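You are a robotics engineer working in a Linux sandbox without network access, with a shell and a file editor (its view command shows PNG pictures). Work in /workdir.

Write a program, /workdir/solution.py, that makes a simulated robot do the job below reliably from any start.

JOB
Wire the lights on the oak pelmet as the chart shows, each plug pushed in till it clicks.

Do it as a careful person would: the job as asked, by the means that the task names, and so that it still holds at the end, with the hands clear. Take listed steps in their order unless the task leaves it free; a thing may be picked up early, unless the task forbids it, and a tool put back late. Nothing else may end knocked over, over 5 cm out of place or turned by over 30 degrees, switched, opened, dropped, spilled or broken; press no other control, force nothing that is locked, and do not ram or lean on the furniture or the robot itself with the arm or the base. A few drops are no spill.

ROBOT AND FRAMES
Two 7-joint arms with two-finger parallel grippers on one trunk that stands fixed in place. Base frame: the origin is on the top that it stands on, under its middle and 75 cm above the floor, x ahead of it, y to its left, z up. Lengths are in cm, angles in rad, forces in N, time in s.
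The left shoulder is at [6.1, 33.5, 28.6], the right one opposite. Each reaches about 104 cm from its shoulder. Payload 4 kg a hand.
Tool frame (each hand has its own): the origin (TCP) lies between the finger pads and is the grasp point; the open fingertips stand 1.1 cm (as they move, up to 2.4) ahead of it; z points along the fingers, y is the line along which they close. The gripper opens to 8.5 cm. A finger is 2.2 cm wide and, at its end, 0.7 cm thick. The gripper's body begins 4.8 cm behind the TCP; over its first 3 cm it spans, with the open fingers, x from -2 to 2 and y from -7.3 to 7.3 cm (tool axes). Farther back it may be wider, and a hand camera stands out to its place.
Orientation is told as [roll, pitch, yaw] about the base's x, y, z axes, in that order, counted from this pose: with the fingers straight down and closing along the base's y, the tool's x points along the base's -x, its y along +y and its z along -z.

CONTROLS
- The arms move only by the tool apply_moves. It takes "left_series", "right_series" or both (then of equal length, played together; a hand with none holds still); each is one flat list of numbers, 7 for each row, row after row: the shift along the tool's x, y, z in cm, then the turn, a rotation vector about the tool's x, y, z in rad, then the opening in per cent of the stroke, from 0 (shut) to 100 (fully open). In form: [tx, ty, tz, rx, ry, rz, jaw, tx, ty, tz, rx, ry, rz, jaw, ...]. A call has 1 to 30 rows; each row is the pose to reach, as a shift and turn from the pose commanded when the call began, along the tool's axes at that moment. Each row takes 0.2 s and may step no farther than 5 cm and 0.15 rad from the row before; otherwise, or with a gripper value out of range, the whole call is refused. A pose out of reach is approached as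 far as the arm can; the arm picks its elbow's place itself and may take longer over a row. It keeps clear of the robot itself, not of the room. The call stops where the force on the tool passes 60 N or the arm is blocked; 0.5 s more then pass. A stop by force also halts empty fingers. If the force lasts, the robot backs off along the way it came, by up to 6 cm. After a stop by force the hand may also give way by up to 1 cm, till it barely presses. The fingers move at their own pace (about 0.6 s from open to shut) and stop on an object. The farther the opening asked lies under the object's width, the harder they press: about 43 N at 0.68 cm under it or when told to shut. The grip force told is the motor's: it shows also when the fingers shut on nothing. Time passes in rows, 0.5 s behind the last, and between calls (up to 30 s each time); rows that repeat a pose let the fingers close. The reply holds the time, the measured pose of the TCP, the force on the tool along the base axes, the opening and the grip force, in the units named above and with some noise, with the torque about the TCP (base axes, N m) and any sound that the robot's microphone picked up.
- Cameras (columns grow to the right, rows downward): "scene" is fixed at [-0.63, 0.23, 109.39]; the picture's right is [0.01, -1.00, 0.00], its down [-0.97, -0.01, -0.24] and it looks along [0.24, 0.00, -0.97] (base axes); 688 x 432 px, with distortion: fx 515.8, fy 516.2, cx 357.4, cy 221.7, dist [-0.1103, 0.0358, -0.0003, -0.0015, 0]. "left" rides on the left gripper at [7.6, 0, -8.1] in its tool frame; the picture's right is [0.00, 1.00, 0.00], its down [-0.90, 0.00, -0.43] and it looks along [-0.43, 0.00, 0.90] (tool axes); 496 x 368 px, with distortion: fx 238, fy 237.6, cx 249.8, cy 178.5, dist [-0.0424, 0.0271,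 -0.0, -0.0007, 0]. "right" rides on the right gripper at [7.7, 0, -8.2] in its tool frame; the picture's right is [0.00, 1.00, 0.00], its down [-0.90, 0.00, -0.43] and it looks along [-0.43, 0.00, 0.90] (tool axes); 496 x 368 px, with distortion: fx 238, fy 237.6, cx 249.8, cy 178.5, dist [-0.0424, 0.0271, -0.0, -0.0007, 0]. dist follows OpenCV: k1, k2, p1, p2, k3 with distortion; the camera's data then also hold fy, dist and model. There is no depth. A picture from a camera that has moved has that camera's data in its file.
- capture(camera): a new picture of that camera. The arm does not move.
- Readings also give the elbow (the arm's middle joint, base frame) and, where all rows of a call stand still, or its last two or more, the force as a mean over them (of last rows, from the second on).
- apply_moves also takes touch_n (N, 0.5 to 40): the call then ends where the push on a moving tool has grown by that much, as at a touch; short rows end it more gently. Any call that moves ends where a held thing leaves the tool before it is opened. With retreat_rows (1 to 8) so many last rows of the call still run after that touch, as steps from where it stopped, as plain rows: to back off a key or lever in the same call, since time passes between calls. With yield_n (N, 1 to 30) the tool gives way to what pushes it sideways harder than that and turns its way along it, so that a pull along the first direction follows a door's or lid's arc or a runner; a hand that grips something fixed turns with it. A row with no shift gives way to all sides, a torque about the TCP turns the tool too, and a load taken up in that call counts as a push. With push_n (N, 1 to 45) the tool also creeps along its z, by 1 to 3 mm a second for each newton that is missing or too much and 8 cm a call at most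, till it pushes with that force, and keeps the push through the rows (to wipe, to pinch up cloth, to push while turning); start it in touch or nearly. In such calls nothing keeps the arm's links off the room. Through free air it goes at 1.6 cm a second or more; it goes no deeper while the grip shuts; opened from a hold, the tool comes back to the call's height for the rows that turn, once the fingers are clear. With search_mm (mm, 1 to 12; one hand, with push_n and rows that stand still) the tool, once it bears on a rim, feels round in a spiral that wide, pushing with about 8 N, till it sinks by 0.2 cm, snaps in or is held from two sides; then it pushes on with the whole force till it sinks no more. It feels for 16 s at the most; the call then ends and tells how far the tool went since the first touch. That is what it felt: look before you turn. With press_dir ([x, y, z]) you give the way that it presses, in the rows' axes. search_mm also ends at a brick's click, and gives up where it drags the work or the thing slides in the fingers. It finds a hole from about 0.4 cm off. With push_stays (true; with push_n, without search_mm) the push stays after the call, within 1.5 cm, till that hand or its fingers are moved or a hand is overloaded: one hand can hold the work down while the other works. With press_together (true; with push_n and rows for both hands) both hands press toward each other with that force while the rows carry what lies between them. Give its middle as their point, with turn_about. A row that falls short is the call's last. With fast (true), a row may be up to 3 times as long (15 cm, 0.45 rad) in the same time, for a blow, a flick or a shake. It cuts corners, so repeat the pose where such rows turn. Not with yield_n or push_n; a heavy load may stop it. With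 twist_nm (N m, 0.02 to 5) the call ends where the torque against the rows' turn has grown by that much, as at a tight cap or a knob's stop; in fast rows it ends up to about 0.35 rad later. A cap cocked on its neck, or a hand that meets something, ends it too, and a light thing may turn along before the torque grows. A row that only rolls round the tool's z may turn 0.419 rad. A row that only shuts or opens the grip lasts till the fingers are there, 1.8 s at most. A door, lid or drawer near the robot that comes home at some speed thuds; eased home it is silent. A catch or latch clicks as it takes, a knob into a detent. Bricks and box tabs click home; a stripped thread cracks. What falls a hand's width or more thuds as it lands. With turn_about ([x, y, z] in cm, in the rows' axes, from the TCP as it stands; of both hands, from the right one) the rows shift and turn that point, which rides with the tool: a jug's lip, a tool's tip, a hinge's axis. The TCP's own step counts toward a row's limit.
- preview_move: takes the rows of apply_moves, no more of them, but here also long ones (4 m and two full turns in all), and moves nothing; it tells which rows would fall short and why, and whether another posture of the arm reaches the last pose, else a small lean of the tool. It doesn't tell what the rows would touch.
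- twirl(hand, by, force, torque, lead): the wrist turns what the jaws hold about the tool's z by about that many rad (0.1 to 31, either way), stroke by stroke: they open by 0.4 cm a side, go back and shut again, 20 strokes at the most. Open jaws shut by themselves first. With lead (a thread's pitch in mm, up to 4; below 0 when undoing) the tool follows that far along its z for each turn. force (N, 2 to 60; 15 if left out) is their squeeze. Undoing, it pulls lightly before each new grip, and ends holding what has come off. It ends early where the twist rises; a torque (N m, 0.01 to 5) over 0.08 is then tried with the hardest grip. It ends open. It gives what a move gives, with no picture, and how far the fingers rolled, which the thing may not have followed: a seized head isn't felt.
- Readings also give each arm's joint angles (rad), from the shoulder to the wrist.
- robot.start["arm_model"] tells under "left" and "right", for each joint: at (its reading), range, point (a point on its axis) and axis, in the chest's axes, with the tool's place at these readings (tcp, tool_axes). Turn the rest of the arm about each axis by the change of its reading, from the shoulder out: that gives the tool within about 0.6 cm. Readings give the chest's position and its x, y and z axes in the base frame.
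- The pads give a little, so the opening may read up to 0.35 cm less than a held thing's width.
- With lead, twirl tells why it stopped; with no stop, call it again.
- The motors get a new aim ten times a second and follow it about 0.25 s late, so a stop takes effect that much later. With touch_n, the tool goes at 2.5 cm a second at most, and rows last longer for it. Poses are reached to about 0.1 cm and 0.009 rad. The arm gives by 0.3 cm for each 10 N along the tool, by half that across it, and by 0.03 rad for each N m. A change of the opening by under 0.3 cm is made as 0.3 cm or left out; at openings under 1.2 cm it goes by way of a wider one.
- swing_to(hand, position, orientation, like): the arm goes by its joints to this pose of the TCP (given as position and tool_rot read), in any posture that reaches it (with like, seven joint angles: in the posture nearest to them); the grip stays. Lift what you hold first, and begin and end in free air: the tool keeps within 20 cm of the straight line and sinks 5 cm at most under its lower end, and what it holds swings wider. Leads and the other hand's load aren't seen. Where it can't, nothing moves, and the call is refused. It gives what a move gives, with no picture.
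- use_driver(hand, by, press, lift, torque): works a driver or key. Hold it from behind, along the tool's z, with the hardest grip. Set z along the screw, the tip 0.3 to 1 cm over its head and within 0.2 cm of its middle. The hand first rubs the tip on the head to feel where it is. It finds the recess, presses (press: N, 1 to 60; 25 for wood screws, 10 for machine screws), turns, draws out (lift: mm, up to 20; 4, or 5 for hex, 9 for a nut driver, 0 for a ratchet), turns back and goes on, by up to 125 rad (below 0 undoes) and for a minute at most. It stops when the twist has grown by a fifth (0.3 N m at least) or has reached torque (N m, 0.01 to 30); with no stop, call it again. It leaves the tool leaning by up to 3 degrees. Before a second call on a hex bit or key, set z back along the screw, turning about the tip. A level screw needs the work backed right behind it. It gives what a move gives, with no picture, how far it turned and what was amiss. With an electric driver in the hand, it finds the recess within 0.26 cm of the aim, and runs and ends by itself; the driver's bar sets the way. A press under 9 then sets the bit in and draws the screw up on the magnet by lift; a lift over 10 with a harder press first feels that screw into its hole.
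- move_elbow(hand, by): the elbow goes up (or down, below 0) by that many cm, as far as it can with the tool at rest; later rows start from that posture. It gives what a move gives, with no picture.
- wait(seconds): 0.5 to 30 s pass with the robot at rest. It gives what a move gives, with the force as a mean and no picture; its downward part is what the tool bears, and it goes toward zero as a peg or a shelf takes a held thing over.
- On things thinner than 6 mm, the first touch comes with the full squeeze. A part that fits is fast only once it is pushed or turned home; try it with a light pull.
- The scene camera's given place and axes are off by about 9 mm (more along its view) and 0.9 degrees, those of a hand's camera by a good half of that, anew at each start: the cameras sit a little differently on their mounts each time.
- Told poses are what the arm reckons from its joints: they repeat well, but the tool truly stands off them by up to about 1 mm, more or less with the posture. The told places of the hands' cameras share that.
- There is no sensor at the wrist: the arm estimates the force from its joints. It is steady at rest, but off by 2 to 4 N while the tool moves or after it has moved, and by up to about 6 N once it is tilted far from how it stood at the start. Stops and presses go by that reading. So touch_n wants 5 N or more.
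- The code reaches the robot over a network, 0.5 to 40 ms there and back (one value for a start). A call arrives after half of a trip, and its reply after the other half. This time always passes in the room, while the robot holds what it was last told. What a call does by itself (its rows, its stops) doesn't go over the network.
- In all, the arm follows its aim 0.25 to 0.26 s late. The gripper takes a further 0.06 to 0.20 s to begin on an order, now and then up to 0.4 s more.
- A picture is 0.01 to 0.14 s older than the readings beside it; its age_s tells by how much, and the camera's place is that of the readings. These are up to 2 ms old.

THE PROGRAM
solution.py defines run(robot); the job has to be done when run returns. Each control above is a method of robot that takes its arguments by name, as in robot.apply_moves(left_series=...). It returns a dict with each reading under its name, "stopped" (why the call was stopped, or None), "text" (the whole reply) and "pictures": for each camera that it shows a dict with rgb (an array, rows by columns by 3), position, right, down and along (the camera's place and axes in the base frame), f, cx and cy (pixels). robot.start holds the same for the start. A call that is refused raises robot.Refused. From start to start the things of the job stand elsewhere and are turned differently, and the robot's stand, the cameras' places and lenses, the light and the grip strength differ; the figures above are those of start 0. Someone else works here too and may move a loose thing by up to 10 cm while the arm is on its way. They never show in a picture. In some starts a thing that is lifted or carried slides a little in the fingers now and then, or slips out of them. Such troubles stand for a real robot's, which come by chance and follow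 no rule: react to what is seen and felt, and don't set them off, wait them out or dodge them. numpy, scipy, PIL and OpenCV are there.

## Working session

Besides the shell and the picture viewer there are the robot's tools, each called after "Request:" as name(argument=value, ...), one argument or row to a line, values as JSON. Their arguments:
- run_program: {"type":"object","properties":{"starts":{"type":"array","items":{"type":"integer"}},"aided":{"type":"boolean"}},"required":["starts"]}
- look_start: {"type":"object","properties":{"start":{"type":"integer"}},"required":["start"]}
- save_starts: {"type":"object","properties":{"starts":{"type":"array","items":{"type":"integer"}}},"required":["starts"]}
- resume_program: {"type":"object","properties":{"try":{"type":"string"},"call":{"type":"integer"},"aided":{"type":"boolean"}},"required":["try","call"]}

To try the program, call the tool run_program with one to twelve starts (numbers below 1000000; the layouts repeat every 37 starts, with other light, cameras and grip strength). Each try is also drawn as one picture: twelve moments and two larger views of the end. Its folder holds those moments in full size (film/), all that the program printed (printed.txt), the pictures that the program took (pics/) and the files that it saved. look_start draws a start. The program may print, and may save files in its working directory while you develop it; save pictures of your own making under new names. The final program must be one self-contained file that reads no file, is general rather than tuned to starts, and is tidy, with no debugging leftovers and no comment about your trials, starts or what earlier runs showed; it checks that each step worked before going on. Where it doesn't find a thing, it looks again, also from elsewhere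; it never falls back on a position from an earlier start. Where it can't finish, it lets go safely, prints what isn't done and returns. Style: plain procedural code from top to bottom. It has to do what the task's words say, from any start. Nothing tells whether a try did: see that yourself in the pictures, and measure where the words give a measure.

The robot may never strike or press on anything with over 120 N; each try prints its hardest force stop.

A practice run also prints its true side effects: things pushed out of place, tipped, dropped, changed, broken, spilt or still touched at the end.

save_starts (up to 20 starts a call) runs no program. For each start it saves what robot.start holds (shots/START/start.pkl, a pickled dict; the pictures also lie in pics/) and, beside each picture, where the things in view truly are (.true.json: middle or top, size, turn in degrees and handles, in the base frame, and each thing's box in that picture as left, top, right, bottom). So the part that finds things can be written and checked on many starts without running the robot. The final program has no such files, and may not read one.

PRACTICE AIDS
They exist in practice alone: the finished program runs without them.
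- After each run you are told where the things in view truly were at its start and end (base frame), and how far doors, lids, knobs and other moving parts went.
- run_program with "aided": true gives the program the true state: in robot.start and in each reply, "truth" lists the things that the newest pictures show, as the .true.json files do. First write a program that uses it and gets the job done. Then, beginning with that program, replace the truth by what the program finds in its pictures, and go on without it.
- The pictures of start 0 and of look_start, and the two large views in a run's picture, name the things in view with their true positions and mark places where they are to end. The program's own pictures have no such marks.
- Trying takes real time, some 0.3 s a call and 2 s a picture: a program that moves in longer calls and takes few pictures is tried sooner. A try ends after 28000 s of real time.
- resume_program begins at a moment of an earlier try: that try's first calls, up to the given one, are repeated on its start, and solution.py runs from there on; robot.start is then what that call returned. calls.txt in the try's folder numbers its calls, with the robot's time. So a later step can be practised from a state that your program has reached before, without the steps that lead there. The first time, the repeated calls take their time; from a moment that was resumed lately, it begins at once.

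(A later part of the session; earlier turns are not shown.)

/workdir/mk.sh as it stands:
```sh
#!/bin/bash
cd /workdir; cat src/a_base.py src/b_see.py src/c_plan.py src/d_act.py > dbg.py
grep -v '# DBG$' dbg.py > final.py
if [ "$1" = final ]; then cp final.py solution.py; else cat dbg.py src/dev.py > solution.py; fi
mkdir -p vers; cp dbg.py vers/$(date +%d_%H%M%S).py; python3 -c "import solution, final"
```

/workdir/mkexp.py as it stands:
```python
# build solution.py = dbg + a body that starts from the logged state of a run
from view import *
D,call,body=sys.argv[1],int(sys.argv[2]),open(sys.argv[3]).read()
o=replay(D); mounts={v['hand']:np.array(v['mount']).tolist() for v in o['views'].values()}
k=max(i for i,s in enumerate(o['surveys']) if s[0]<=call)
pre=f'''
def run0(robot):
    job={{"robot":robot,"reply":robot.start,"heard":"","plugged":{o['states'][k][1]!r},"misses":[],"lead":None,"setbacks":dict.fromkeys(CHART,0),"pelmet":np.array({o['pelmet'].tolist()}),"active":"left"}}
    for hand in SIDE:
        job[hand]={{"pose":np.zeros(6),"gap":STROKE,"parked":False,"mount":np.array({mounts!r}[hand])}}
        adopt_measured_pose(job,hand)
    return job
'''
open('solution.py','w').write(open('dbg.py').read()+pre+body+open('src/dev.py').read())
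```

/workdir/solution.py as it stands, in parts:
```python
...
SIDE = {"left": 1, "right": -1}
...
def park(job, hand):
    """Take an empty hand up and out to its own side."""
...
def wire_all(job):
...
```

```bash
cd /workdir; cat src/d_act.py; cat src/dev.py
```

```text
# ---------------------------------------------------------------- handling a plug

def carry(job, grip, centre, yaw, lift, tilt=0.0, **options):
    """Move the hand so that the plug in it, or to be in it, comes to this pose."""
    return move(job, grip["hand"], *tool_pose(grip, centre, yaw, lift, tilt), **options)


def holding(job, grip):
    return grip["gaps"][0] < reading(job, grip["hand"], "finger_gap") < grip["gaps"][1]


def let_go(job, hand):
    move(job, hand, gap=2.3)
    shift(job, hand, [0, 0, 5], step=2.5)


def look_closely(job, plug, grip):
    """Find the plug again from above its left and its right, which also shows its height and tilt.

    Gives a top view of it, or None where it isn't there any more.
    """
    hand, yaw = grip["hand"], plug["yaw"] + grip["skew"]
    left = heading(yaw + np.pi / 2)
    over = plug["centre"] + (7.6 * np.cos(grip["pitch"]) - 10.4 * np.sin(grip["pitch"])) * heading(yaw + grip["flip"])
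    if job[hand]["pose"][2] > 14:
        carry(job, grip, over, yaw, 11.0, gap=STROKE)
    centres, turns, slants = [], [], []
    for aside in (4.5, -4.5):
        carry(job, grip, over + aside * left, yaw, 6.5, gap=STROKE, hold=2)
        view = look(job, hand)
        top = top_view(job, [view], plug["centre"] - 8, (16, 16), 14)
        near = top["seen"] & (np.linalg.norm(top["points"] - plug["centre"], axis=-1) < 3.0)
        for found in find_plugs(top, plug["colour"], 1, near, 180):
            eye = camera_pose(view)[0]
            if abs(wrap(found["yaw"] - plug["yaw"])) < 0.8:
                centres.append(found["centre"])
                turns.append(wrap(found["yaw"] - plug["yaw"]))
                slants.append((eye[:2] - found["centre"]) @ left / (eye[2] - PLUG_Z))
    if len(centres) < 2:
        return None
    spread = max(slants[0] - slants[1], 0.3)
    seeming_height = (centres[1] - centres[0]) @ left / spread
    raised = seeming_height - (0.5 if plug["colour"] == "white" else 0.2)   # the lit top shows best
    tilt = np.arctan((turns[0] - turns[1]) / spread) + 0.07
    plug["centre"] = np.mean(centres, axis=0) + seeming_height * np.mean(slants) * left
    plug["yaw"] += np.mean(turns)
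    plug["tilt"] = np.clip(tilt, -0.55, 0.6) if abs(tilt) > 0.15 else 0.0
    plug["raised"] = raised if raised > (0.22 if plug["tilt"] else 0.35) else 0.0
    return top


def pick(job, loose, plug, grip):
    """Grip a plug after a close look, or its cable if it has an overhang. Tells whether the hand holds it."""
    hand, raised, tilt = grip["hand"], 0.0, 0.0
    call_in(job, hand)
    if "overhang" in plug:
        grip["clearance"], grip["gaps"] = -0.1, (0.05, 0.8)   # with the fingertips on the bench
        carry(job, grip, plug["centre"], plug["yaw"] + grip["skew"], 11.0)
    else:
        top = look_closely(job, plug, grip)
        if top is None:
            print("unseen")  # DBG
            return False
        raised, tilt = plug["raised"], plug["tilt"]
        if raised or tilt: print(f"(r{raised:.1f} t{tilt:.1f})")  # DBG
        grip["clearance"] = max(0.52 - raised, 0.2) if clutter(top, loose, plug)[1] > 0.03 else 0.2
        grip["pitch"] = np.clip(grip["pitch"], -tilt * np.cos(grip["flip"]), 0.75 - tilt * np.cos(grip["flip"]))
    yaw = plug["yaw"] + grip["skew"]
    while abs(tilt) > 0.1 and strain(hand, *tool_pose(grip, plug["centre"], yaw, 7.0, tilt)) == np.inf:
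        tilt /= 2
    if not carry(job, grip, plug["centre"], yaw, 7.0, tilt, gap=2.4 + 3 * abs(grip["skew"]), hold=3):
        print("unreached")  # DBG
        return False
    adopt_measured_pose(job, hand)
    carry(job, grip, plug["centre"], yaw, raised, tilt, step=0.5, touch_n=7)
    if reading(job, hand, "position")[2] > tcp_for(grip, plug["centre"], yaw, raised + 0.35, tilt)[2]:
        shift(job, hand, [0, 0, 4])
        print("high")  # DBG
        return False
    move(job, hand, gap=0.0)
    if not holding(job, grip):
        print("gap", reading(job, hand, "finger_gap"))  # DBG
        let_go(job, hand)
        return False
    return True


def follow(job, plug, grip, route):
    """Lift the plug and carry it along a route. Stops where its lead catches or it leaves the fingers."""
    for pose in [(plug["centre"], plug["yaw"] + grip["skew"], min(route[0][2], 5.5))] + route:
        carry(job, grip, *pose, touch_n=9)
        if job["reply"]["stopped"] or not holding(job, grip):
            return False
    return True


def lay_down(job, grip):
    """Lower what the hand holds onto the bench, clear of the pelmet and its plugs, and let go. Gives the place."""
    hand = grip["hand"]
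    x, y, z, _, yaw, _ = job[hand]["pose"]
    offset = tcp_for(grip, np.zeros(2), yaw - grip["flip"], 0.05)
    place = np.array([min(x - offset[0], job["pelmet"][0] - 7.5), y - offset[1]])
    for aside in (0.0, 1.2, -1.2):
        if not beside_sockets(job, job["plugged"], place + [0, aside], 4.0):
            place[1] += aside
            break
    if holding(job, grip):
        move(job, hand, [*(place + offset[:2]), z], touch_n=9)
        move(job, hand, [*job[hand]["pose"][:2], offset[2]], step=0.5, touch_n=6)
    let_go(job, hand)
    return place


def push_in(job, grip, socket):
    """Push the plug in by short steps. Tells "home" at the click, "off" if the pin is on the face, else "stuck"."""
    hand = grip["hand"]
    _, y, z = job[hand]["pose"][:3]
    seated = tcp_for(grip, socket_place(job, socket)[:2] + [SEATED_X, 0.0], 0.0, 0.0)[0]
    rest = reading(job, hand, "contact_force")[0]
    for depth in np.arange(-0.9, 3.2, 0.4):
        heard = len(job["heard"])
        moved = move(job, hand, [seated + depth, y, z], step=0.4)
        x, push = reading(job, hand, "position")[0], rest - reading(job, hand, "contact_force")[0]
        if "snap" in job["heard"][heard:] or "click" in job["heard"][heard:]:
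            move(job, hand, [x + 0.1, y, z])
            return "home"
        if push > 11 and x < seated - 0.83:
            return "off"
        if not moved or push > 42 or x > seated + 0.7:
            break
    return "stuck"


def insert(job, grip, socket):
    """Put the held plug into a socket, trying a little to each side if the pin misses the hole."""
    hand, place = grip["hand"], socket_place(job, socket)[:2]
    if not carry(job, grip, place - [3.4, 0], 0.0, SOCKET_Z - PLUG_Z, step=0.5, touch_n=8):
        return False
    adopt_measured_pose(job, hand)
    if abs(reading(job, hand, "finger_gap") - 1.4) > 0.05: print("rolled")  # DBG
    for aside, up in ((0, 0), (0, -0.4), (0, 0.4), (0.35, 0), (-0.35, 0)):
        carry(job, grip, place + [-3.1, aside], 0.0, SOCKET_Z - PLUG_Z + up)
        start = job[hand]["pose"][:3].copy()
        result = push_in(job, grip, socket)
        if result == "home":
            return True
        print(result)  # DBG
        move(job, hand, start, step=0.6)
        if result == "stuck" or not holding(job, grip):
            return False
    return False


def sticking_out(job, hand, socket):
    """How far a close picture shows the socket's plug to be short of home; None if it shows no plug."""
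    colour = next(colour for colour, sockets in CHART.items() if socket in sockets)
    place = socket_place(job, socket)[:2]
    for z in (12.0, 15.0):
        go_to_lookout(job, hand, SOCKET_Y[socket], z=z)
        top = top_view(job, [look(job, hand)], place - [12, 7], (12, 14), 14, SOCKET_Z + PLUG_Z)
        near = np.all(abs(top["points"] - place + [1.9, 0]) < [1.2, 0.5], axis=-1)
        for found in find_plugs(top, colour, 1, near):
            if abs(found["yaw"]) < 0.3:
                return place[0] + SEATED_X - found["centre"][0]
    return None


def check_socket(job, hand, socket):
    """Look whether the socket's plug is home, press it home if it sticks out, and keep the tally."""
    call_in(job, hand)
    short = sticking_out(job, hand, socket)
    if short is not None and short > 0.48:
        print(f"short{short:.1f}")  # DBG
        plug = {"colour": None, "centre": socket_place(job, socket)[:2] + [SEATED_X - short, 0], "yaw": 0.0}
        grip = choose_grip(job, plug, [(plug["centre"], 0.0, SOCKET_Z - PLUG_Z, 0.0)], hands=(hand,))
        if grip and carry(job, grip, plug["centre"], 0.0, 7.0, gap=2.3, hold=3):
            if carry(job, grip, plug["centre"], 0.0, SOCKET_Z - PLUG_Z, step=0.5, touch_n=7):
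                move(job, hand, gap=0.0)
                if holding(job, grip) and push_in(job, grip, socket) != "home":
                    carry(job, grip, plug["centre"] - [2.5, 0], 0.0, SOCKET_Z - PLUG_Z, step=0.5)
                    lay_down(job, grip)
            let_go(job, hand)
        short = sticking_out(job, hand, socket)
    job["plugged"].discard(socket)
    if short is not None and short <= 0.48:
        job["plugged"].add(socket)
    if socket not in job["plugged"]: print("empty", socket)  # DBG


def take_step(job, loose, step):
    """Carry out a step; tells whether the plug was taken. One that won't go in is laid down and gripped anew."""
    plug, grip, route, socket = (step[key] for key in ("plug", "grip", "route", "socket"))
    hand = grip["hand"]
    for attempt in range(3):
        if not pick(job, loose, plug, grip):
            return attempt > 0
        arrived = follow(job, plug, grip, route)
        if not arrived: print("caught")  # DBG
        if not (arrived and socket):
            lay_down(job, grip)
            return arrived
        if insert(job, grip, socket):
            let_go(job, hand)
            break
        plug["centre"], plug["yaw"], route = lay_down(job, grip), 0.0, route_to(job, socket)
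        grip = choose_grip(job, plug, route, hands=(hand,)) or grip
    check_socket(job, hand, socket)
    return True


# ---------------------------------------------------------------- the job

def check_all(job):
    """Look again at every socket that has had its plug."""
    job["heard"] = ""
    for socket in sorted(job["plugged"], key=SOCKET_Y.get):
        check_socket(job, "left" if socket_place(job, socket)[1] > 0 else "right", socket)


def wire_all(job):
    lookouts = [-2.0, -7.0, 2.0]
    for _ in range(MAX_STEPS):
        if "pop" in job["heard"] or len(job["plugged"]) == len(SOCKET_Y):
            if "pop" in job["heard"]: print("POP")  # DBG
            check_all(job)
        if len(job["plugged"]) == len(SOCKET_Y):
            return
        for x in lookouts:
            top, loose = survey(job, x)
            if all(any(plug["colour"] == colour for plug in loose) for colour in CHART if empty_sockets(job, colour)):
                break
            print("again")  # DBG
        step = choose_step(job, top, loose)
        if step is None:
            return
        plug, hand = step["plug"], step["grip"]["hand"]
        taken = take_step(job, loose, step)
        if not taken:
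            tried_at = plug["centre"] - plug.get("overhang", 0) * heading(plug["yaw"])
            job["misses"].append((plug["colour"], tried_at, hand))
        if step["socket"] not in job["plugged"]:
            job["setbacks"][plug["colour"]] += 1
        s = step["socket"]; print(s[0] + s.split()[1] if s else plug["colour"] + (" cable" if "overhang" in plug else " aside"), hand[0] + "^" * (len(step["route"]) > 1) + "!" * (not taken))  # DBG


def get_ready(job):
    """Bring both arms into their posture, find the pelmet and learn how the hands' cameras sit."""
    for hand in SIDE:
        job[hand] = {"pose": np.zeros(6), "gap": STROKE, "parked": False, "mount": np.zeros(6)}
        adopt_measured_pose(job, hand)
    refused = [hand for hand in SIDE if not set_posture(job, hand)]
    for hand in refused:   # the other arm is out of the way by now
        set_posture(job, hand)
        print("swing", hand)  # DBG
    return find_pelmet(job) and calibrate(job, "right") and calibrate(job, "left")


def run(robot):
    job = {"robot": robot, "reply": robot.start, "heard": "", "plugged": set(), "misses": [], "lead": None,
           "setbacks": dict.fromkeys(CHART, 0)}
    if not get_ready(job):
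        print("Not done: the pelmet's sockets were not found, so nothing is wired.")
        return
    wire_all(job)
    for hand in SIDE:
        park(job, hand)
    missing = [f"the {colour} plug is not in {socket}" for colour in CHART for socket in empty_sockets(job, colour)]
    print(f"Not done: {'; '.join(missing)}." if missing else "Done: all nine plugs are seen to be home.")

import pickle as _pk
class _Proxy:
    def __init__(s,r):
        s.r=r; s.start=r.start; s.Refused=r.Refused; s.f=open('log.pkl','wb'); _pk.dump(('start',{},r.start),s.f)
    def __getattr__(s,name):
        def f(**kw):
            out=getattr(s.r,name)(**kw); _pk.dump((name,kw,out),s.f); s.f.flush(); return out
        return f
_run=run
def run(robot):
    import builtins
    L=[]
    globals()['print']=lambda *a: L.append(' '.join(str(x) for x in a).strip())
    try: _run(_Proxy(robot))
    finally: builtins.print('; '.join(L))
```

```bash
cd /workdir; ls runs | tail -30; cat > ex5.py <<'EOF'

def run(robot):
    job=run0(robot)
    wire_all(job)
    for hand in SIDE:
        park(job, hand)
    print(sorted(job["plugged"]))
EOF
python3 mkexp.py runs/023_start206 324 ex5.py; tail -42 solution.py | head -24
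```

```text
021_start122
021_start126
021_start132
021_start134
021_start143
022_start115
022_start127
022_start128
022_start129
022_start133
022_start135
022_start138
022_start139
022_start155
022_start159
022_start171
022_start180
023_start187
023_start190
023_start191
023_start200
023_start201
023_start206
023_start208
023_start212
023_start213
023_start214
023_start215
023_start217
024_start206
        s = step["socket"]; print(s[0] + s.split()[1] if s else plug["colour"] + (" cable" if "overhang" in plug else " aside"), hand[0] + "^" * (len(step["route"]) > 1) + "!" * (not taken))  # DBG


def get_ready(job):
    """Bring both arms into their posture, find the pelmet and learn how the hands' cameras sit."""
    for hand in SIDE:
        job[hand] = {"pose": np.zeros(6), "gap": STROKE, "parked": False, "mount": np.zeros(6)}
        adopt_measured_pose(job, hand)
    refused = [hand for hand in SIDE if not set_posture(job, hand)]
    for hand in refused:   # the other arm is out of the way by now
        set_posture(job, hand)
        print("swing", hand)  # DBG
    return find_pelmet(job) and calibrate(job, "right") and calibrate(job, "left")


def run(robot):
    job = {"robot": robot, "reply": robot.start, "heard": "", "plugged": set(), "misses": [], "lead": None,
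           "setbacks": dict.fromkeys(CHART, 0)}
    if not get_ready(job):
        print("Not done: the pelmet's sockets were not found, so nothing is wired.")
        return
    wire_all(job)
    for hand in SIDE:
        park(job, hand)Traceback (most recent call last):
  File "/workdir/mkexp.py", line 4, in <module>
    o=replay(D); mounts={v['hand']:np.array(v['mount']).tolist() for v in o['views'].values()}
  File "/workdir/view.py", line 9, in replay
    R=records(D); DD=glob.glob(f'runs/{D}')[0]
  File "/workdir/rp.py", line 3, in records
    D=glob.glob(f'runs/{D}')[0]; R=[]
      ~~~~~~~~~~~~~~~~~~~~~~^^^
IndexError: list index out of range
```

```bash
cd /workdir; python3 mkexp.py 023_start206 324 ex5.py; tail -36 solution.py | head -22
```

```text
        return
    wire_all(job)
    for hand in SIDE:
        park(job, hand)
    missing = [f"the {colour} plug is not in {socket}" for colour in CHART for socket in empty_sockets(job, colour)]
    print(f"Not done: {'; '.join(missing)}." if missing else "Done: all nine plugs are seen to be home.")

def run0(robot):
    job={"robot":robot,"reply":robot.start,"heard":"","plugged":{'SPLITTER IN', 'SPLITTER 3', 'LAMP 1', 'SPLITTER 2', 'DIMMER IN', 'LAMP 2', 'DIMMER OUT', 'SPLITTER 1'},"misses":[],"lead":None,"setbacks":dict.fromkeys(CHART,0),"pelmet":np.array([34.47894219658238, 6.148772065047883]),"active":"left"}
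    for hand in SIDE:
        job[hand]={"pose":np.zeros(6),"gap":STROKE,"parked":False,"mount":np.array({'left': [0.14363751756543647, 0.19470577362578964, -0.02050680935881873, -0.005943861590561631, 0.007908249821982112, -0.003916437088145056], 'right': [0.33873648175779564, -0.057495805635938785, 0.40670529892383867, -0.007889555806597011, 0.0002449116352850653, -0.009858951135621635]}[hand])}
        adopt_measured_pose(job,hand)
    return job

def run(robot):
    job=run0(robot)
    wire_all(job)
    for hand in SIDE:
        park(job, hand)
    print(sorted(job["plugged"]))

import pickle as _pk
```

Request:
resume_program(
  try="023_start206",
  call=324,
)

```text
start 206: the program ran to its end; ended at 601 s after 83 calls; force stops 0; side effects: none; picture: runs/025_start206/film.png
truly, at the start (base frame, cm): black lead middle [24.5, 41.7, 0.7]; black plug middle [28.5, 37.4, 0.7], turned -93.0 degrees; red lead middle [15.1, 25.3, 0.3]; red plug middle [20.6, 32.0, 0.7], turned -67.0 degrees; red plug middle [23.8, 24.7, 0.7], turned -67.0 degrees; white lead middle [15.6, 5.3, 0.3]; white plug middle [17.8, 16.7, 0.7], turned -52.0 degrees; white plug middle [27.2, 5.0, 0.7], turned -52.0 degrees; blue lead middle [11.7, -16.4, 0.3]; blue plug middle [21.5, -8.5, 0.7], turned -93.0 degrees; blue plug middle [20.5, -25.4, 0.7], turned -93.0 degrees; yellow lead middle [20.8, -22.0, 0.3]; yellow plug middle [26.1, -14.6, 0.7], turned -69.0 degrees; yellow plug middle [29.0, -22.1, 0.7], turned -69.0 degrees; sealant gun middle [67.5, -4.0, 12.6], turned -180.0 degrees; upstand sample middle [68.0, -25.0, 12.5], turned -180.0 degrees
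truly, at the end (base frame, cm): black lead middle [26.3, 38.5, 1.5]; black plug middle [33.1, 34.3, 3.1], turned -90.0 degrees; red lead middle [25.5, 12.6, 2.2]; red plug middle [33.1, 17.5, 3.1], turned -90.0 degrees; red plug middle [33.1, 7.7, 3.1], turned -90.0 degrees; white lead middle [25.1, 20.9, 1.5]; white plug middle [33.1, 30.7, 3.1], turned -91.0 degrees; white plug middle [33.1, 11.1, 3.1], turned -90.0 degrees; blue lead middle [26.8, -13.3, 1.6]; blue plug middle [33.1, 0.9, 3.1], turned -89.0 degrees; blue plug middle [33.1, -27.5, 3.1], turned -90.0 degrees; yellow lead middle [25.8, -1.3, 1.7]; yellow plug middle [33.0, 4.3, 3.1], turned -90.0 degrees; yellow plug middle [33.1, -5.5, 3.1], turned -90.0 degrees; coin cup middle [27.1, -50.9, 2.7], turned -89.0 degrees; brass edge pull middle [35.9, -50.7, 2.3], turned -90.0 degrees
blue aside l; swing; L3 l; ['DIMMER IN', 'DIMMER OUT', 'LAMP 1', 'LAMP 2', 'LAMP 3', 'SPLITTER 1', 'SPLITTER 2', 'SPLITTER 3', 'SPLITTER IN']
```

View /workdir/runs/025_start206/film.png

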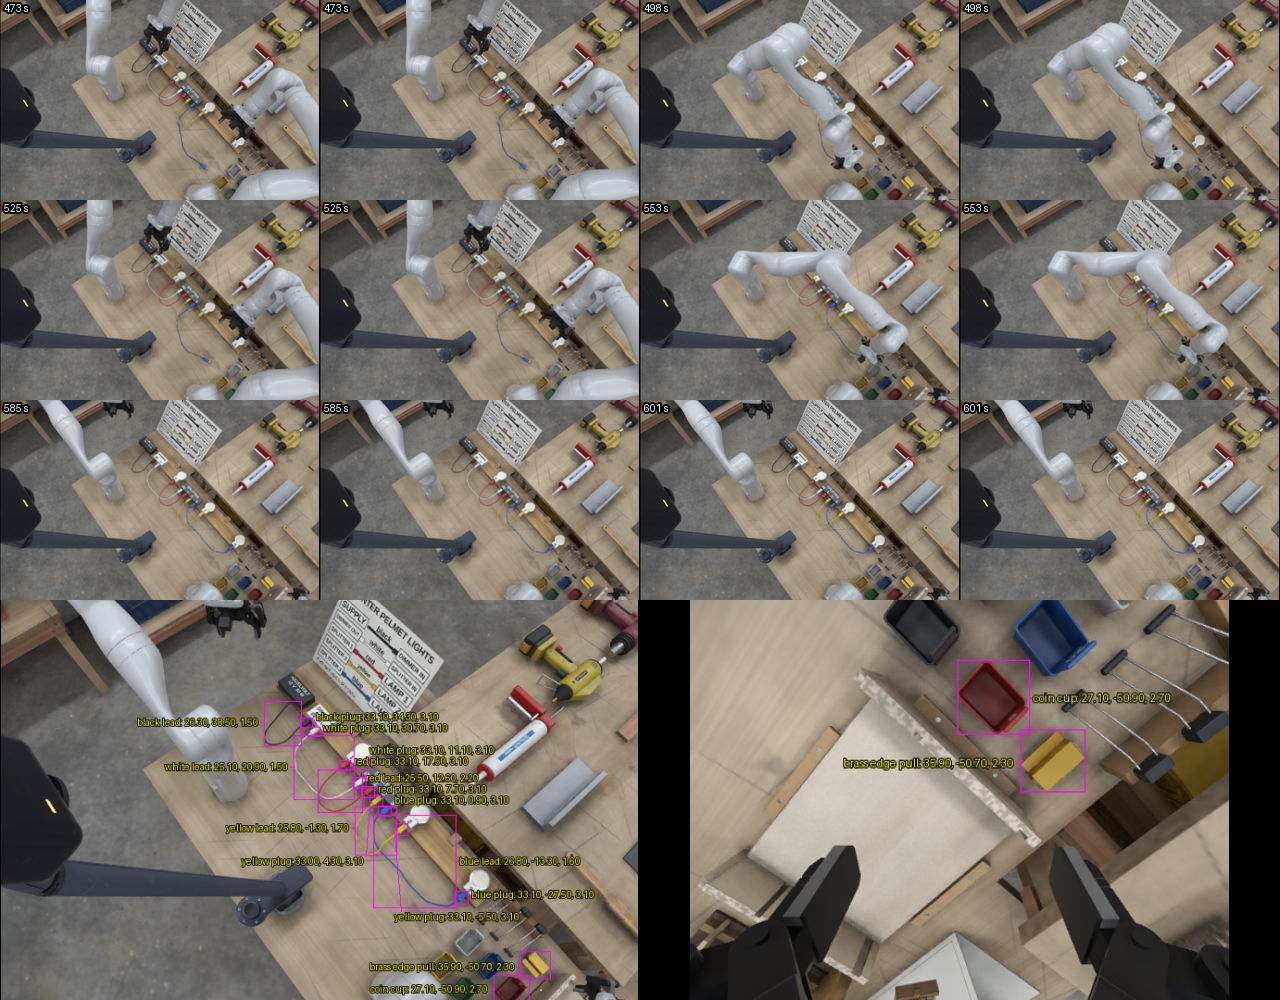

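```bash
cd /workdir; ./mk.sh; python3 -c "
for l in (21,14,28,32,23,6,2,30,11,16,27,7,22): print(l, [l+37*k for k in range(6,11)])"
```

```text
21 [243, 280, 317, 354, 391]
14 [236, 273, 310, 347, 384]
28 [250, 287, 324, 361, 398]
32 [254, 291, 328, 365, 402]
23 [245, 282, 319, 356, 393]
6 [228, 265, 302, 339, 376]
2 [224, 261, 298, 335, 372]
30 [252, 289, 326, 363, 400]
11 [233, 270, 307, 344, 381]
16 [238, 275, 312, 349, 386]
27 [249, 286, 323, 360, 397]
7 [229, 266, 303, 340, 377]
22 [244, 281, 318, 355, 392]
```

Request:
run_program(
  starts=[243,236,250,254,245,228,224,252,233,238,249,229],
)

```text
start 243: the program ran to its end; ended at 749 s after 501 calls; force stops 0; side effects: none; picture: runs/026_start243/film.png
truly, at the start (base frame, cm): black lead middle [24.5, 41.7, 0.7]; black plug middle [28.5, 37.4, 0.7], turned -93.0 degrees; red lead middle [15.1, 25.3, 0.3]; red plug middle [20.6, 32.0, 0.7], turned -67.0 degrees; red plug middle [23.8, 24.7, 0.7], turned -67.0 degrees; white lead middle [15.6, 5.3, 0.3]; white plug middle [17.9, 16.7, 0.7], turned -52.0 degrees; white plug middle [27.2, 5.0, 0.7], turned -52.0 degrees; blue lead middle [11.7, -16.4, 0.3]; blue plug middle [21.4, -8.5, 0.7], turned -93.0 degrees; yellow plug middle [26.1, -14.6, 0.7], turned -69.0 degrees; yellow plug middle [29.0, -22.1, 0.7], turned -69.0 degrees; wiring chart middle [57.5, 34.5, 12.1], turned -90.0 degrees; sealant gun middle [67.5, -4.0, 12.6], turned 180.0 degrees; upstand sample middle [68.0, -25.0, 12.5], turned 180.0 degrees; sealant gun trigger middle [76.7, -1.7, 12.6], slid to -0.0 (shut 0.0, open 2.2)
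truly, at the end (base frame, cm): black lead middle [26.4, 38.5, 1.5]; black plug middle [33.1, 34.3, 3.1], turned -90.0 degrees; red lead middle [25.5, 12.6, 2.2]; red plug middle [33.1, 17.5, 3.1], turned -89.0 degrees; red plug middle [33.1, 7.7, 3.1], turned -90.0 degrees; white lead middle [25.1, 20.8, 1.3]; white plug middle [33.0, 30.7, 3.0], turned -90.0 degrees; white plug middle [33.1, 11.1, 3.1], turned -90.0 degrees; blue lead middle [27.0, -13.3, 1.9]; blue plug middle [33.1, 0.9, 3.2], turned -90.0 degrees; yellow lead middle [25.6, -1.4, 3.0]; yellow plug middle [33.1, 4.3, 3.1], turned -90.0 degrees; yellow plug middle [33.1, -5.5, 3.1], turned -90.0 degrees; brass edge pull middle [35.9, -50.7, 2.3], turned -90.0 degrees; coin cup middle [27.1, -50.9, 2.7], turned -89.0 degrees; note clip middle [37.6, -45.0, 3.4], turned -90.0 degrees
truly, parts that move: sealant gun trigger slides from 0 (shut) to 22 (open) mm: -0 at the start, -0 to -0 on the way, -0 at the end
red aside l; DIN l; SIN l; S1 r; L1 r; DOUT l; blue aside l; S2 l; caught; S3 l!; off; off; off; off; off; unseen; S3 r; L2 l; L3 l^; (r0.5 t-0.2); off; off; off; off; off; S3 l; Done: all nine plugs are seen to be home.

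start 236: the program ran to its end; ended at 585 s after 366 calls; force stops 0; side effects: none; picture: runs/026_start236/film.png
truly, at the start (base frame, cm): black lead middle [23.9, 35.3, 0.7]; black plug middle [27.0, 30.0, 0.7], turned -90.0 degrees; red lead middle [14.0, 20.6, 0.3]; red plug middle [22.2, 23.5, 0.7], turned -97.0 degrees; red plug middle [21.2, 15.6, 0.7], turned -97.0 degrees; white lead middle [16.8, -5.7, 0.4]; white plug middle [26.0, 1.4, 0.7], turned -93.0 degrees; white plug middle [25.2, -13.6, 0.7], turned -92.0 degrees; blue lead middle [16.5, -11.5, 0.3]; blue plug middle [27.4, -4.8, 0.7], turned -98.0 degrees; blue plug middle [24.3, -21.5, 0.7], turned -102.0 degrees; yellow lead middle [16.4, -28.9, 0.3]; yellow plug middle [24.8, -26.5, 0.7], turned -102.0 degrees; yellow plug middle [23.2, -34.3, 0.7], turned -102.0 degrees; sealant gun middle [67.5, -9.0, 12.6], turned -180.0 degrees; note clip middle [37.6, -40.0, 3.4], turned -90.0 degrees
truly, at the end (base frame, cm): black lead middle [26.3, 33.6, 1.6]; black plug middle [33.1, 29.3, 3.1], turned -90.0 degrees; red lead middle [25.5, 7.6, 1.8]; red plug middle [33.0, 12.5, 3.1], turned -90.0 degrees; red plug middle [33.1, 2.7, 3.1], turned -90.0 degrees; white lead middle [25.2, 15.9, 1.5]; white plug middle [33.1, 25.7, 3.1], turned -90.0 degrees; white plug middle [33.0, 6.1, 3.1], turned -90.0 degrees; blue lead middle [27.0, -18.2, 1.4]; blue plug middle [33.1, -4.1, 3.1], turned -90.0 degrees; blue plug middle [33.1, -32.5, 3.1], turned -90.0 degrees; yellow lead middle [25.8, -5.7, 1.5]; yellow plug middle [33.1, -0.7, 3.1], turned -90.0 degrees; yellow plug middle [33.1, -10.5, 3.1], turned -90.0 degrees; brass edge pull middle [35.9, -55.7,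 2.3], turned -90.0 degrees; coin cup middle [27.1, -55.9, 2.7], turned -89.0 degrees
DIN l; white aside l; S1 r; L1 r; DOUT r^; SIN r; S3 l; L2 r^; S2 l; L3 r; Done: all nine plugs are seen to be home.

start 250: the program ran to its end; ended at 584 s after 389 calls; force stops 0; side effects: none; picture: runs/026_start250/film.png
truly, at the start (base frame, cm): black lead middle [30.0, 26.3, 0.7]; black plug middle [34.9, 23.1, 0.7], turned -85.0 degrees; red lead middle [24.8, 1.3, 0.3]; red plug middle [31.3, 7.1, 0.7], turned -76.0 degrees; red plug middle [33.3, -0.7, 0.7], turned -76.0 degrees; white lead middle [17.0, -6.9, 0.3]; white plug middle [23.6, 2.6, 0.7], turned -75.0 degrees; white plug middle [27.4, -11.9, 0.7], turned -75.0 degrees; blue lead middle [19.1, -31.5, 0.3]; blue plug middle [28.4, -22.9, 0.7], turned -89.0 degrees; blue plug middle [28.6, -39.9, 0.7], turned -90.0 degrees; yellow lead middle [21.4, -42.1, 0.3]; yellow plug middle [27.7, -36.1, 0.7], turned -74.0 degrees; yellow plug middle [29.9, -43.8, 0.7], turned -74.0 degrees; wiring chart middle [62.9, 20.0, 12.1], turned -91.0 degrees; note clip middle [42.6, -50.0, 3.4], turned -90.0 degrees
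truly, at the end (base frame, cm): black lead middle [31.4, 23.5, 1.5]; black plug middle [38.1, 19.3, 3.1], turned -90.0 degrees; red lead middle [30.5, -2.4, 1.9]; red plug middle [38.1, 2.5, 3.1], turned -90.0 degrees; red plug middle [38.0, -7.3, 3.1], turned -90.0 degrees; white lead middle [30.0, 5.9, 1.9]; white plug middle [38.1, 15.7, 3.1], turned -90.0 degrees; white plug middle [38.1, -3.9, 3.1], turned -90.0 degrees; blue lead middle [31.9, -28.2, 1.4]; blue plug middle [38.1, -14.1, 3.1], turned -90.0 degrees; blue plug middle [38.0, -42.5, 3.1], turned -90.0 degrees; yellow lead middle [30.8, -15.7, 1.5]; yellow plug middle [38.1, -10.7, 3.1], turned -90.0 degrees; yellow plug middle [38.1, -20.5, 3.1], turned -90.0 degrees; coin cup middle [32.1, -58.7, 2.7], turned -92.0 degrees; coin cup middle [23.5, -58.7, 2.7], turned -87.0 degrees
DIN l; white aside l; S1 l; L1 l; DOUT l; SIN r; blue aside r; S3 r; L2 r^; S2 l; L3 r; Done: all nine plugs are seen to be home.

start 254: the program ran to its end; ended at 597 s after 407 calls; force stops 0; side effects: none; picture: runs/026_start254/film.png
truly, at the start (base frame, cm): black lead middle [28.8, 32.2, 0.7]; black plug middle [31.3, 28.0, 0.7], turned -90.0 degrees; red lead middle [23.4, 15.5, 0.3]; red plug middle [30.8, 20.1, 0.7], turned -85.0 degrees; red plug middle [31.5, 12.2, 0.7], turned -85.0 degrees; white lead middle [19.9, 2.1, 0.3]; white plug middle [31.1, 5.3, 0.7], turned -115.0 degrees; white plug middle [24.9, -8.4, 0.7], turned -114.0 degrees; blue lead middle [16.8, -27.5, 0.3]; blue plug middle [27.2, -20.4, 0.7], turned -98.0 degrees; blue plug middle [24.9, -37.2, 0.7], turned -98.0 degrees; yellow lead middle [27.4, -35.1, 0.3]; yellow plug middle [35.1, -30.2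, 0.7], turned -89.0 degrees; yellow plug middle [35.3, -38.2, 0.7], turned -89.0 degrees; note clip middle [42.6, -45.0, 3.4], turned -90.0 degrees; note clip middle [42.6, -50.0, 3.4], turned -90.0 degrees
truly, at the end (base frame, cm): black lead middle [31.3, 28.7, 1.6]; black plug middle [38.1, 24.3, 3.1], turned -90.0 degrees; red lead middle [30.6, 2.6, 1.9]; red plug middle [38.1, 7.5, 3.1], turned -90.0 degrees; white lead middle [30.0, 10.9, 2.0]; white plug middle [38.1, 20.7, 3.1], turned -90.0 degrees; white plug middle [38.1, 1.1, 3.1], turned -90.0 degrees; blue lead middle [31.7, -23.3, 1.9]; blue plug middle [38.0, -37.5, 3.1], turned -90.0 degrees; yellow lead middle [30.5, -11.2, 2.2]; coin cup middle [32.1, -60.9, 2.7], turned -89.0 degrees; coin cup middle [32.1, -53.7, 2.7], turned -92.0 degrees; coin cup middle [23.5, -60.9, 2.7], turned -90.0 degrees; coin cup middle [23.5, -53.7, 2.7], turned -87.0 degrees; brass edge pull middle [40.9, -60.7, 2.3], turned -90.0 degrees; note clip middle [42.6, -55.0, 3.4], turned -90.0 degrees
red aside l; DIN l; white aside l; S1 l; L1 l; DOUT l; SIN r; blue aside r; S2 r; S3 r; L2 r; L3 r; Done: all nine plugs are seen to be home.

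start 245: the program ran to its end; ended at 618 s after 395 calls; force stops 0; side effects: none; picture: runs/026_start245/film.png
truly, at the start (base frame, cm): black lead middle [28.9, 30.0, 0.7]; black plug middle [31.7, 24.3, 0.7], turned -91.0 degrees; red lead middle [18.6, 16.7, 0.3]; red plug middle [25.4, 22.1, 0.7], turned -79.0 degrees; red plug middle [27.0, 14.3, 0.7], turned -79.0 degrees; white lead middle [17.6, -13.6, 0.3]; white plug middle [24.4, -4.2, 0.7], turned -76.0 degrees; white plug middle [27.9, -18.7, 0.7], turned -77.0 degrees; blue lead middle [21.3, -13.5, 0.4]; blue plug middle [34.7, -14.0, 0.7], turned -130.0 degrees; blue plug middle [21.4, -25.8, 1.0], turned -134.0 degrees; yellow lead middle [24.8, -27.0, 0.3]; yellow plug middle [33.5, -26.1, 0.7], turned -111.0 degrees; yellow plug middle [30.6, -33.5, 0.7], turned -111.0 degrees; note clip middle [42.6, -45.0, 3.4], turned -90.0 degrees; upstand sample middle [73.0, -35.0, 12.5], turned -180.0 degrees
truly, at the end (base frame, cm): black lead middle [31.3, 28.7, 1.6]; black plug middle [38.1, 24.3, 3.1], turned -90.0 degrees; red lead middle [30.6, 2.6, 1.7]; red plug middle [38.1, 7.5, 3.1], turned -90.0 degrees; red plug middle [38.1, -2.3, 3.1], turned -90.0 degrees; white lead middle [30.1, 10.9, 1.3]; white plug middle [38.1, 20.7, 3.0], turned -90.0 degrees; white plug middle [38.1, 1.1, 3.0], turned -90.0 degrees; blue lead middle [32.0, -23.2, 1.3]; blue plug middle [38.1, -9.1, 3.1], turned -90.0 degrees; blue plug middle [38.1, -37.5, 3.1], turned -90.0 degrees; yellow lead middle [30.7, -10.6, 1.5]; yellow plug middle [38.1, -5.7, 3.1], turned -90.0 degrees; yellow plug middle [38.0, -15.5, 3.1], turned -90.0 degrees; coin cup middle [32.1, -60.9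, 2.7], turned -89.0 degrees; coin cup middle [32.1, -53.7, 2.7], turned -92.0 degrees
red aside r; DIN l; S1 l; L1 l; DOUT l^; SIN r; S3 r; (r1.2 t0.6); blue aside l; L2 r^; S2 l; L3 r; Done: all nine plugs are seen to be home.

start 228: the program ran to its end; ended at 590 s after 372 calls; force stops 0; side effects: none; picture: runs/026_start228/film.png
truly, at the start (base frame, cm): black lead middle [28.9, 45.6, 0.7]; black plug middle [31.9, 40.3, 0.7], turned -93.0 degrees; red lead middle [18.7, 33.4, 0.3]; red plug middle [27.4, 33.4, 0.7], turned -117.0 degrees; red plug middle [23.8, 26.3, 0.7], turned -117.0 degrees; white lead middle [15.3, 7.3, 0.3]; white plug middle [22.3, 16.5, 0.7], turned -77.0 degrees; white plug middle [25.6, 1.9, 0.7], turned -77.0 degrees; blue lead middle [17.6, -13.0, 0.3]; blue plug middle [27.7, -5.5, 0.7], turned -96.0 degrees; blue plug middle [26.1, -22.4, 0.7], turned -96.0 degrees; yellow lead middle [26.6, -20.5, 0.3]; yellow plug middle [34.7, -15.6, 0.7], turned -97.0 degrees; yellow plug middle [33.7, -23.5, 0.7], turned -98.0 degrees; wiring chart middle [63.1, 39.3, 12.1], turned -92.0 degrees; note clip middle [42.6, -30.0, 3.4], turned -90.0 degrees
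truly, at the end (base frame, cm): black lead middle [31.3, 43.5, 1.6]; black plug middle [38.1, 39.3, 3.1], turned -89.0 degrees; red lead middle [30.6, 17.6, 1.8]; red plug middle [38.1, 22.5, 3.1], turned -90.0 degrees; red plug middle [38.1, 12.7, 3.1], turned -90.0 degrees; white lead middle [30.2, 25.9, 1.5]; white plug middle [38.0, 35.7, 3.1], turned -90.0 degrees; white plug middle [38.1, 16.1, 3.1], turned -90.0 degrees; blue lead middle [31.8, -8.3, 1.8]; blue plug middle [38.1, 5.9, 3.1], turned -90.0 degrees; blue plug middle [38.1, -22.5, 3.1], turned -90.0 degrees; yellow lead middle [31.0, 2.7, 1.6]; yellow plug middle [38.0, 9.3, 3.1], turned -90.0 degrees; yellow plug middle [38.1, -0.5, 3.1], turned -90.0 degrees; cash drawer case middle [33.9, -66.5, 3.0], turned -90.0 degrees; coin cup middle [32.1, -45.9, 2.7], turned -89.0 degrees
DIN l; S1 r; L1 l; DOUT l^; SIN r; blue aside l; L2 r^; S2 l; S3 l; L3 r; Done: all nine plugs are seen to be home.

start 224: the program ran to its end; ended at 701 s after 421 calls; force stops 0; side effects: none; picture: runs/026_start224/film.png
truly, at the start (base frame, cm): black lead middle [28.6, 41.8, 0.7]; black plug middle [30.6, 37.5, 0.7], turned -86.0 degrees; red lead middle [26.0, 27.8, 0.3]; red plug middle [34.0, 31.2, 0.7], turned -94.0 degrees; red plug middle [33.5, 23.3, 0.7], turned -94.0 degrees; white lead middle [21.0, 10.5, 0.3]; white plug middle [30.4, 17.4, 0.7], turned -94.0 degrees; white plug middle [29.3, 2.4, 0.7], turned -94.0 degrees; blue lead middle [21.6, -14.5, 0.3]; blue plug middle [33.7, -11.1, 0.7], turned -117.0 degrees; blue plug middle [26.1, -26.3, 0.7], turned -117.0 degrees; yellow lead middle [26.8, -26.1, 0.3]; yellow plug middle [35.1, -23.2, 0.7], turned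 -98.0 degrees; yellow plug middle [34.0, -31.1, 0.7], turned -98.0 degrees; wiring chart middle [61.7, 34.2, 12.1], turned -91.0 degrees; note clip middle [42.6, -35.0, 3.4], turned -90.0 degrees
truly, at the end (base frame, cm): black lead middle [31.4, 38.7, 1.6]; black plug middle [38.1, 34.3, 3.1], turned -90.0 degrees; red lead middle [30.5, 12.5, 1.8]; red plug middle [38.0, 17.5, 3.1], turned -90.0 degrees; red plug middle [38.1, 7.7, 3.1], turned -90.0 degrees; white lead middle [30.2, 20.9, 1.5]; white plug middle [38.1, 30.7, 3.1], turned -90.0 degrees; white plug middle [38.1, 11.1, 3.1], turned -90.0 degrees; blue lead middle [31.7, -13.3, 1.9]; blue plug middle [38.1, 0.9, 3.1], turned -90.0 degrees; blue plug middle [38.1, -27.5, 3.1], turned -91.0 degrees; yellow lead middle [30.8, -0.5, 1.5]; yellow plug middle [38.1, 4.3, 3.1], turned -90.0 degrees; yellow plug middle [38.1, -5.5, 3.1], turned -90.0 degrees; coin cup middle [32.1, -50.9, 2.7], turned -89.0 degrees; coin cup middle [23.5, -50.9, 2.7], turned -90.0 degrees
red aside l; DIN l; white aside r; S1 l; L1 l; DOUT l^; SIN r; blue aside l; S2 r^; L2 r; L3 l^; S3 l; Done: all nine plugs are seen to be home.

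start 252: the program ran to its end; ended at 634 s after 395 calls; force stops 0; side effects: none; picture: runs/026_start252/film.png
truly, at the start (base frame, cm): black lead middle [24.0, 30.1, 0.7]; black plug middle [27.2, 24.6, 0.7], turned -93.0 degrees; red lead middle [13.3, 18.1, 0.3]; white lead middle [16.5, -6.3, 0.3]; white plug middle [27.8, -3.8, 0.7], turned -118.0 degrees; white plug middle [20.8, -17.0, 0.7], turned -118.0 degrees; blue lead middle [20.6, -22.9, 0.3]; blue plug middle [30.0, -19.7, 0.7], turned -103.0 degrees; blue plug middle [26.2, -36.2, 0.7], turned -103.0 degrees; yellow lead middle [21.4, -36.3, 0.3]; yellow plug middle [28.8, -31.8, 0.7], turned -86.0 degrees; yellow plug middle [29.3, -39.8, 0.7], turned -86.0 degrees; upstand sample middle [68.0, -35.0, 12.5], turned -180.0 degrees; note clip middle [37.6, -45.0, 3.4], turned -90.0 degrees; wire brush middle [56.0, -59.0, 12.0], turned -90.0 degrees; note clip middle [37.6, -50.0, 3.4], turned -90.0 degrees
truly, at the end (base frame, cm): black lead middle [26.3, 28.5, 1.6]; black plug middle [33.1, 24.3, 3.1], turned -90.0 degrees; red lead middle [25.6, 2.6, 1.8]; red plug middle [33.1, 7.5, 3.1], turned -90.0 degrees; red plug middle [33.0, -2.3, 3.1], turned -90.0 degrees; white lead middle [25.1, 11.0, 1.6]; white plug middle [33.1, 20.7, 3.1], turned -90.0 degrees; white plug middle [33.1, 1.1, 3.1], turned -91.0 degrees; blue lead middle [26.9, -22.6, 1.9]; blue plug middle [33.1, -9.1, 3.1], turned -90.0 degrees; blue plug middle [33.1, -37.5, 3.1], turned -90.0 degrees; yellow lead middle [25.8, -10.7, 1.5]; yellow plug middle [33.1, -5.7, 3.1], turned -90.0 degrees; yellow plug middle [33.1, -15.5, 3.1], turned -90.0 degrees; note clip middle [37.6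, -55.0, 3.4], turned -90.0 degrees; brass edge pull middle [35.9, -60.7, 2.3], turned -90.0 degrees
DIN l; white aside l; S1 r; L1 l; DOUT l^; SIN l; S3 r; blue aside r; S2 r^; off; L2 l; L3 r; Done: all nine plugs are seen to be home.

start 233: the program ran to its end; ended at 587 s after 394 calls; force stops 0; side effects: none; picture: runs/026_start233/film.png
truly, at the start (base frame, cm): black lead middle [23.5, 35.6, 0.7]; black plug middle [25.4, 29.7, 0.7], turned -94.0 degrees; red lead middle [12.5, 12.2, 0.3]; red plug middle [20.4, 15.9, 0.7], turned -92.0 degrees; red plug middle [20.1, 7.9, 0.7], turned -92.0 degrees; white lead middle [15.6, 6.9, 0.3]; white plug middle [27.1, 11.5, 0.7], turned -123.0 degrees; white plug middle [19.0, -1.2, 0.7], turned -123.0 degrees; blue lead middle [17.2, -11.4, 0.3]; blue plug middle [29.8, -10.6, 0.7], turned -129.0 degrees; blue plug middle [19.2, -23.9, 0.7], turned -129.0 degrees; yellow lead middle [20.2, -24.8, 0.3]; yellow plug middle [27.7, -20.3, 0.7], turned -86.0 degrees; yellow plug middle [28.2, -28.3, 0.7], turned -86.0 degrees; wiring chart middle [56.6, 29.8, 12.1], turned -90.0 degrees; sealant gun middle [67.5, -9.0, 12.6], turned 180.0 degrees
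truly, at the end (base frame, cm): black lead middle [26.3, 33.7, 1.6]; black plug middle [33.1, 29.3, 3.1], turned -90.0 degrees; red lead middle [25.8, 6.9, 1.7]; red plug middle [33.1, 12.5, 3.1], turned -119.0 degrees; red plug middle [33.1, 2.7, 3.1], turned -90.0 degrees; white lead middle [26.2, 14.3, 2.3]; white plug middle [33.1, 25.7, 3.1], turned -90.0 degrees; white plug middle [33.1, 6.1, 3.1], turned -90.0 degrees; blue lead middle [27.0, -18.2, 1.3]; blue plug middle [33.1, -4.1, 3.1], turned -90.0 degrees; blue plug middle [33.1, -32.5, 3.1], turned -90.0 degrees; yellow lead middle [25.8, -5.7, 1.6]; yellow plug middle [33.1, -0.7, 3.1], turned -90.0 degrees; yellow plug middle [33.1, -10.5, 3.1], turned -90.0 degrees; brass edge pull middle [35.9, -55.7, 2.3], turned -90.0 degrees; coin cup middle [27.1, -55.9, 2.7], turned -89.0 degrees
DIN l; white aside l; S1 r^; rolled; L1 r; DOUT l; SIN r; S3 l; blue aside l; L2 r^; S2 l; L3 r; Done: all nine plugs are seen to be home.

start 238: the program ran to its end; ended at 661 s after 406 calls; force stops 0; side effects: none; picture: runs/026_start238/film.png
truly, at the start (base frame, cm): black lead middle [28.1, 31.5, 0.7]; black plug middle [29.1, 27.1, 0.7], turned -84.0 degrees; red lead middle [20.7, 18.4, 0.3]; red plug middle [29.3, 20.0, 0.7], turned -107.0 degrees; red plug middle [27.0, 12.3, 0.7], turned -107.0 degrees; white lead middle [22.3, -10.8, 0.3]; white plug middle [32.6, -5.6, 0.7], turned -104.0 degrees; white plug middle [29.1, -20.2, 0.7], turned -104.0 degrees; blue lead middle [18.0, -24.0, 0.3]; blue plug middle [21.0, -11.8, 0.7], turned -56.0 degrees; blue plug middle [30.5, -25.9, 0.7], turned -56.0 degrees; yellow lead middle [22.9, -38.0, 0.3]; yellow plug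 middle [29.4, -32.2, 0.7], turned -76.0 degrees; yellow plug middle [31.3, -40.0, 0.7], turned -76.0 degrees; note clip middle [42.6, -45.0, 3.4], turned -90.0 degrees; upstand sample middle [73.0, -35.0, 12.5], turned -180.0 degrees
truly, at the end (base frame, cm): black lead middle [31.3, 28.8, 1.6]; black plug middle [38.1, 24.3, 3.1], turned -90.0 degrees; red lead middle [30.6, 2.6, 1.8]; red plug middle [38.1, 7.5, 3.1], turned -90.0 degrees; red plug middle [38.1, -2.3, 3.1], turned -90.0 degrees; white lead middle [30.2, 10.9, 1.4]; white plug middle [38.1, 20.7, 3.0], turned -90.0 degrees; white plug middle [38.1, 1.1, 3.1], turned -90.0 degrees; blue lead middle [31.8, -23.3, 1.8]; blue plug middle [38.1, -9.1, 3.1], turned -90.0 degrees; blue plug middle [38.1, -37.5, 3.1], turned -91.0 degrees; yellow lead middle [30.8, -10.6, 1.4]; yellow plug middle [38.1, -5.7, 3.0], turned -90.0 degrees; yellow plug middle [38.1, -15.5, 3.1], turned -90.0 degrees; coin cup middle [32.1, -60.9, 2.7], turned -89.0 degrees; coin cup middle [32.1, -53.7, 2.7], turned -92.0 degrees
DIN l; white aside l; S1 l; L1 l; blue aside l; DOUT r^; SIN r; S2 r^; L2 l; L3 r^; S3 l; Done: all nine plugs are seen to be home.

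start 249: the program ran to its end; ended at 566 s after 370 calls; force stops 0; side effects: none; picture: runs/026_start249/film.png
truly, at the start (base frame, cm): black lead middle [29.5, 38.8, 0.7]; black plug middle [33.4, 33.5, 0.7], turned -83.0 degrees; red lead middle [26.4, 25.2, 0.3]; red plug middle [33.8, 29.8, 0.7], turned -86.0 degrees; red plug middle [34.4, 21.8, 0.7], turned -86.0 degrees; white lead middle [22.6, -4.3, 0.3]; white plug middle [29.5, 5.0, 0.7], turned -78.0 degrees; white plug middle [32.9, -9.6, 0.7], turned -77.0 degrees; blue lead middle [13.8, -10.1, 0.4]; blue plug middle [26.0, -6.8, 0.7], turned -118.0 degrees; blue plug middle [18.0, -22.2, 0.7], turned -119.0 degrees; yellow lead middle [25.6, -19.9, 0.3]; yellow plug middle [34.0, -17.6, 0.7], turned -103.0 degrees; yellow plug middle [32.3, -25.4, 0.7], turned -103.0 degrees; note clip middle [42.6, -35.0, 3.4], turned -90.0 degrees; sealant gun middle [72.5, -4.0, 12.6], turned 180.0 degrees
truly, at the end (base frame, cm): black lead middle [31.3, 38.7, 1.5]; black plug middle [38.1, 34.3, 3.1], turned -90.0 degrees; red lead middle [30.6, 12.6, 1.7]; red plug middle [38.1, 17.5, 3.1], turned -90.0 degrees; red plug middle [38.1, 7.7, 3.1], turned -90.0 degrees; white lead middle [30.2, 20.9, 1.4]; white plug middle [38.1, 30.7, 3.1], turned -90.0 degrees; white plug middle [38.1, 11.1, 3.0], turned -90.0 degrees; blue lead middle [31.6, -13.3, 2.2]; blue plug middle [38.1, 0.9, 3.1], turned -90.0 degrees; blue plug middle [38.1, -27.5, 3.1], turned -90.0 degrees; yellow lead middle [30.6, -0.6, 1.9]; yellow plug middle [38.1, 4.3, 3.1], turned -90.0 degrees; yellow plug middle [38.1, -5.5, 3.1], turned -90.0 degrees; coin cup middle [32.1, -50.9, 2.7], turned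 -89.0 degrees; coin cup middle [23.5, -50.9, 2.7], turned -90.0 degrees
DIN l; S1 l; L1 l; blue aside l; DOUT l^; SIN r; S2 r; L2 l; L3 l; S3 l; Done: all nine plugs are seen to be home.

start 229: the program ran to its end; ended at 594 s after 391 calls; force stops 0; side effects: none; picture: runs/026_start229/film.png
truly, at the start (base frame, cm): black lead middle [23.3, 34.0, 0.7]; black plug middle [24.5, 27.2, 0.7], turned -92.0 degrees; red lead middle [11.5, 21.3, 0.3]; red plug middle [20.0, 23.3, 0.7], turned -103.0 degrees; red plug middle [18.2, 15.6, 0.7], turned -103.0 degrees; white lead middle [14.7, -2.6, 0.4]; white plug middle [26.2, -0.6, 0.7], turned -121.0 degrees; white plug middle [18.6, -13.6, 0.7], turned -121.0 degrees; blue lead middle [13.4, -12.8, 0.3]; blue plug middle [25.3, -8.6, 0.7], turned -113.0 degrees; blue plug middle [18.6, -24.3, 0.7], turned -113.0 degrees; yellow lead middle [19.2, -26.4, 0.3]; yellow plug middle [25.2, -20.1, 0.7], turned -71.0 degrees; yellow plug middle [27.8, -27.7, 0.7], turned -71.0 degrees; upstand sample middle [68.0, -30.0, 12.5], turned -180.0 degrees; wiring chart middle [56.3, 29.5, 12.1], turned -93.0 degrees
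truly, at the end (base frame, cm): black lead middle [26.3, 33.8, 1.6]; black plug middle [33.1, 29.3, 3.1], turned -90.0 degrees; red lead middle [25.6, 7.6, 1.8]; red plug middle [33.1, 12.5, 3.1], turned -90.0 degrees; red plug middle [33.1, 2.7, 3.1], turned -90.0 degrees; white lead middle [25.2, 16.0, 1.5]; white plug middle [33.1, 25.7, 3.1], turned -90.0 degrees; white plug middle [33.1, 6.1, 3.1], turned -90.0 degrees; blue lead middle [26.8, -18.3, 1.8]; blue plug middle [33.1, -4.1, 3.1], turned -90.0 degrees; blue plug middle [33.1, -32.5, 3.1], turned -90.0 degrees; yellow lead middle [25.5, -5.6, 2.1]; yellow plug middle [33.1, -0.7, 3.1], turned -90.0 degrees; yellow plug middle [33.1, -10.5, 3.0], turned -90.0 degrees; brass edge pull middle [35.9, -55.7, 2.3], turned -90.0 degrees; coin cup middle [27.1, -55.9, 2.7], turned -89.0 degrees
DIN l; white aside l; S1 r; L1 r; DOUT r^; SIN r; S3 l; blue aside l; S2 l; L2 l; L3 r; Done: all nine plugs are seen to be home.
```

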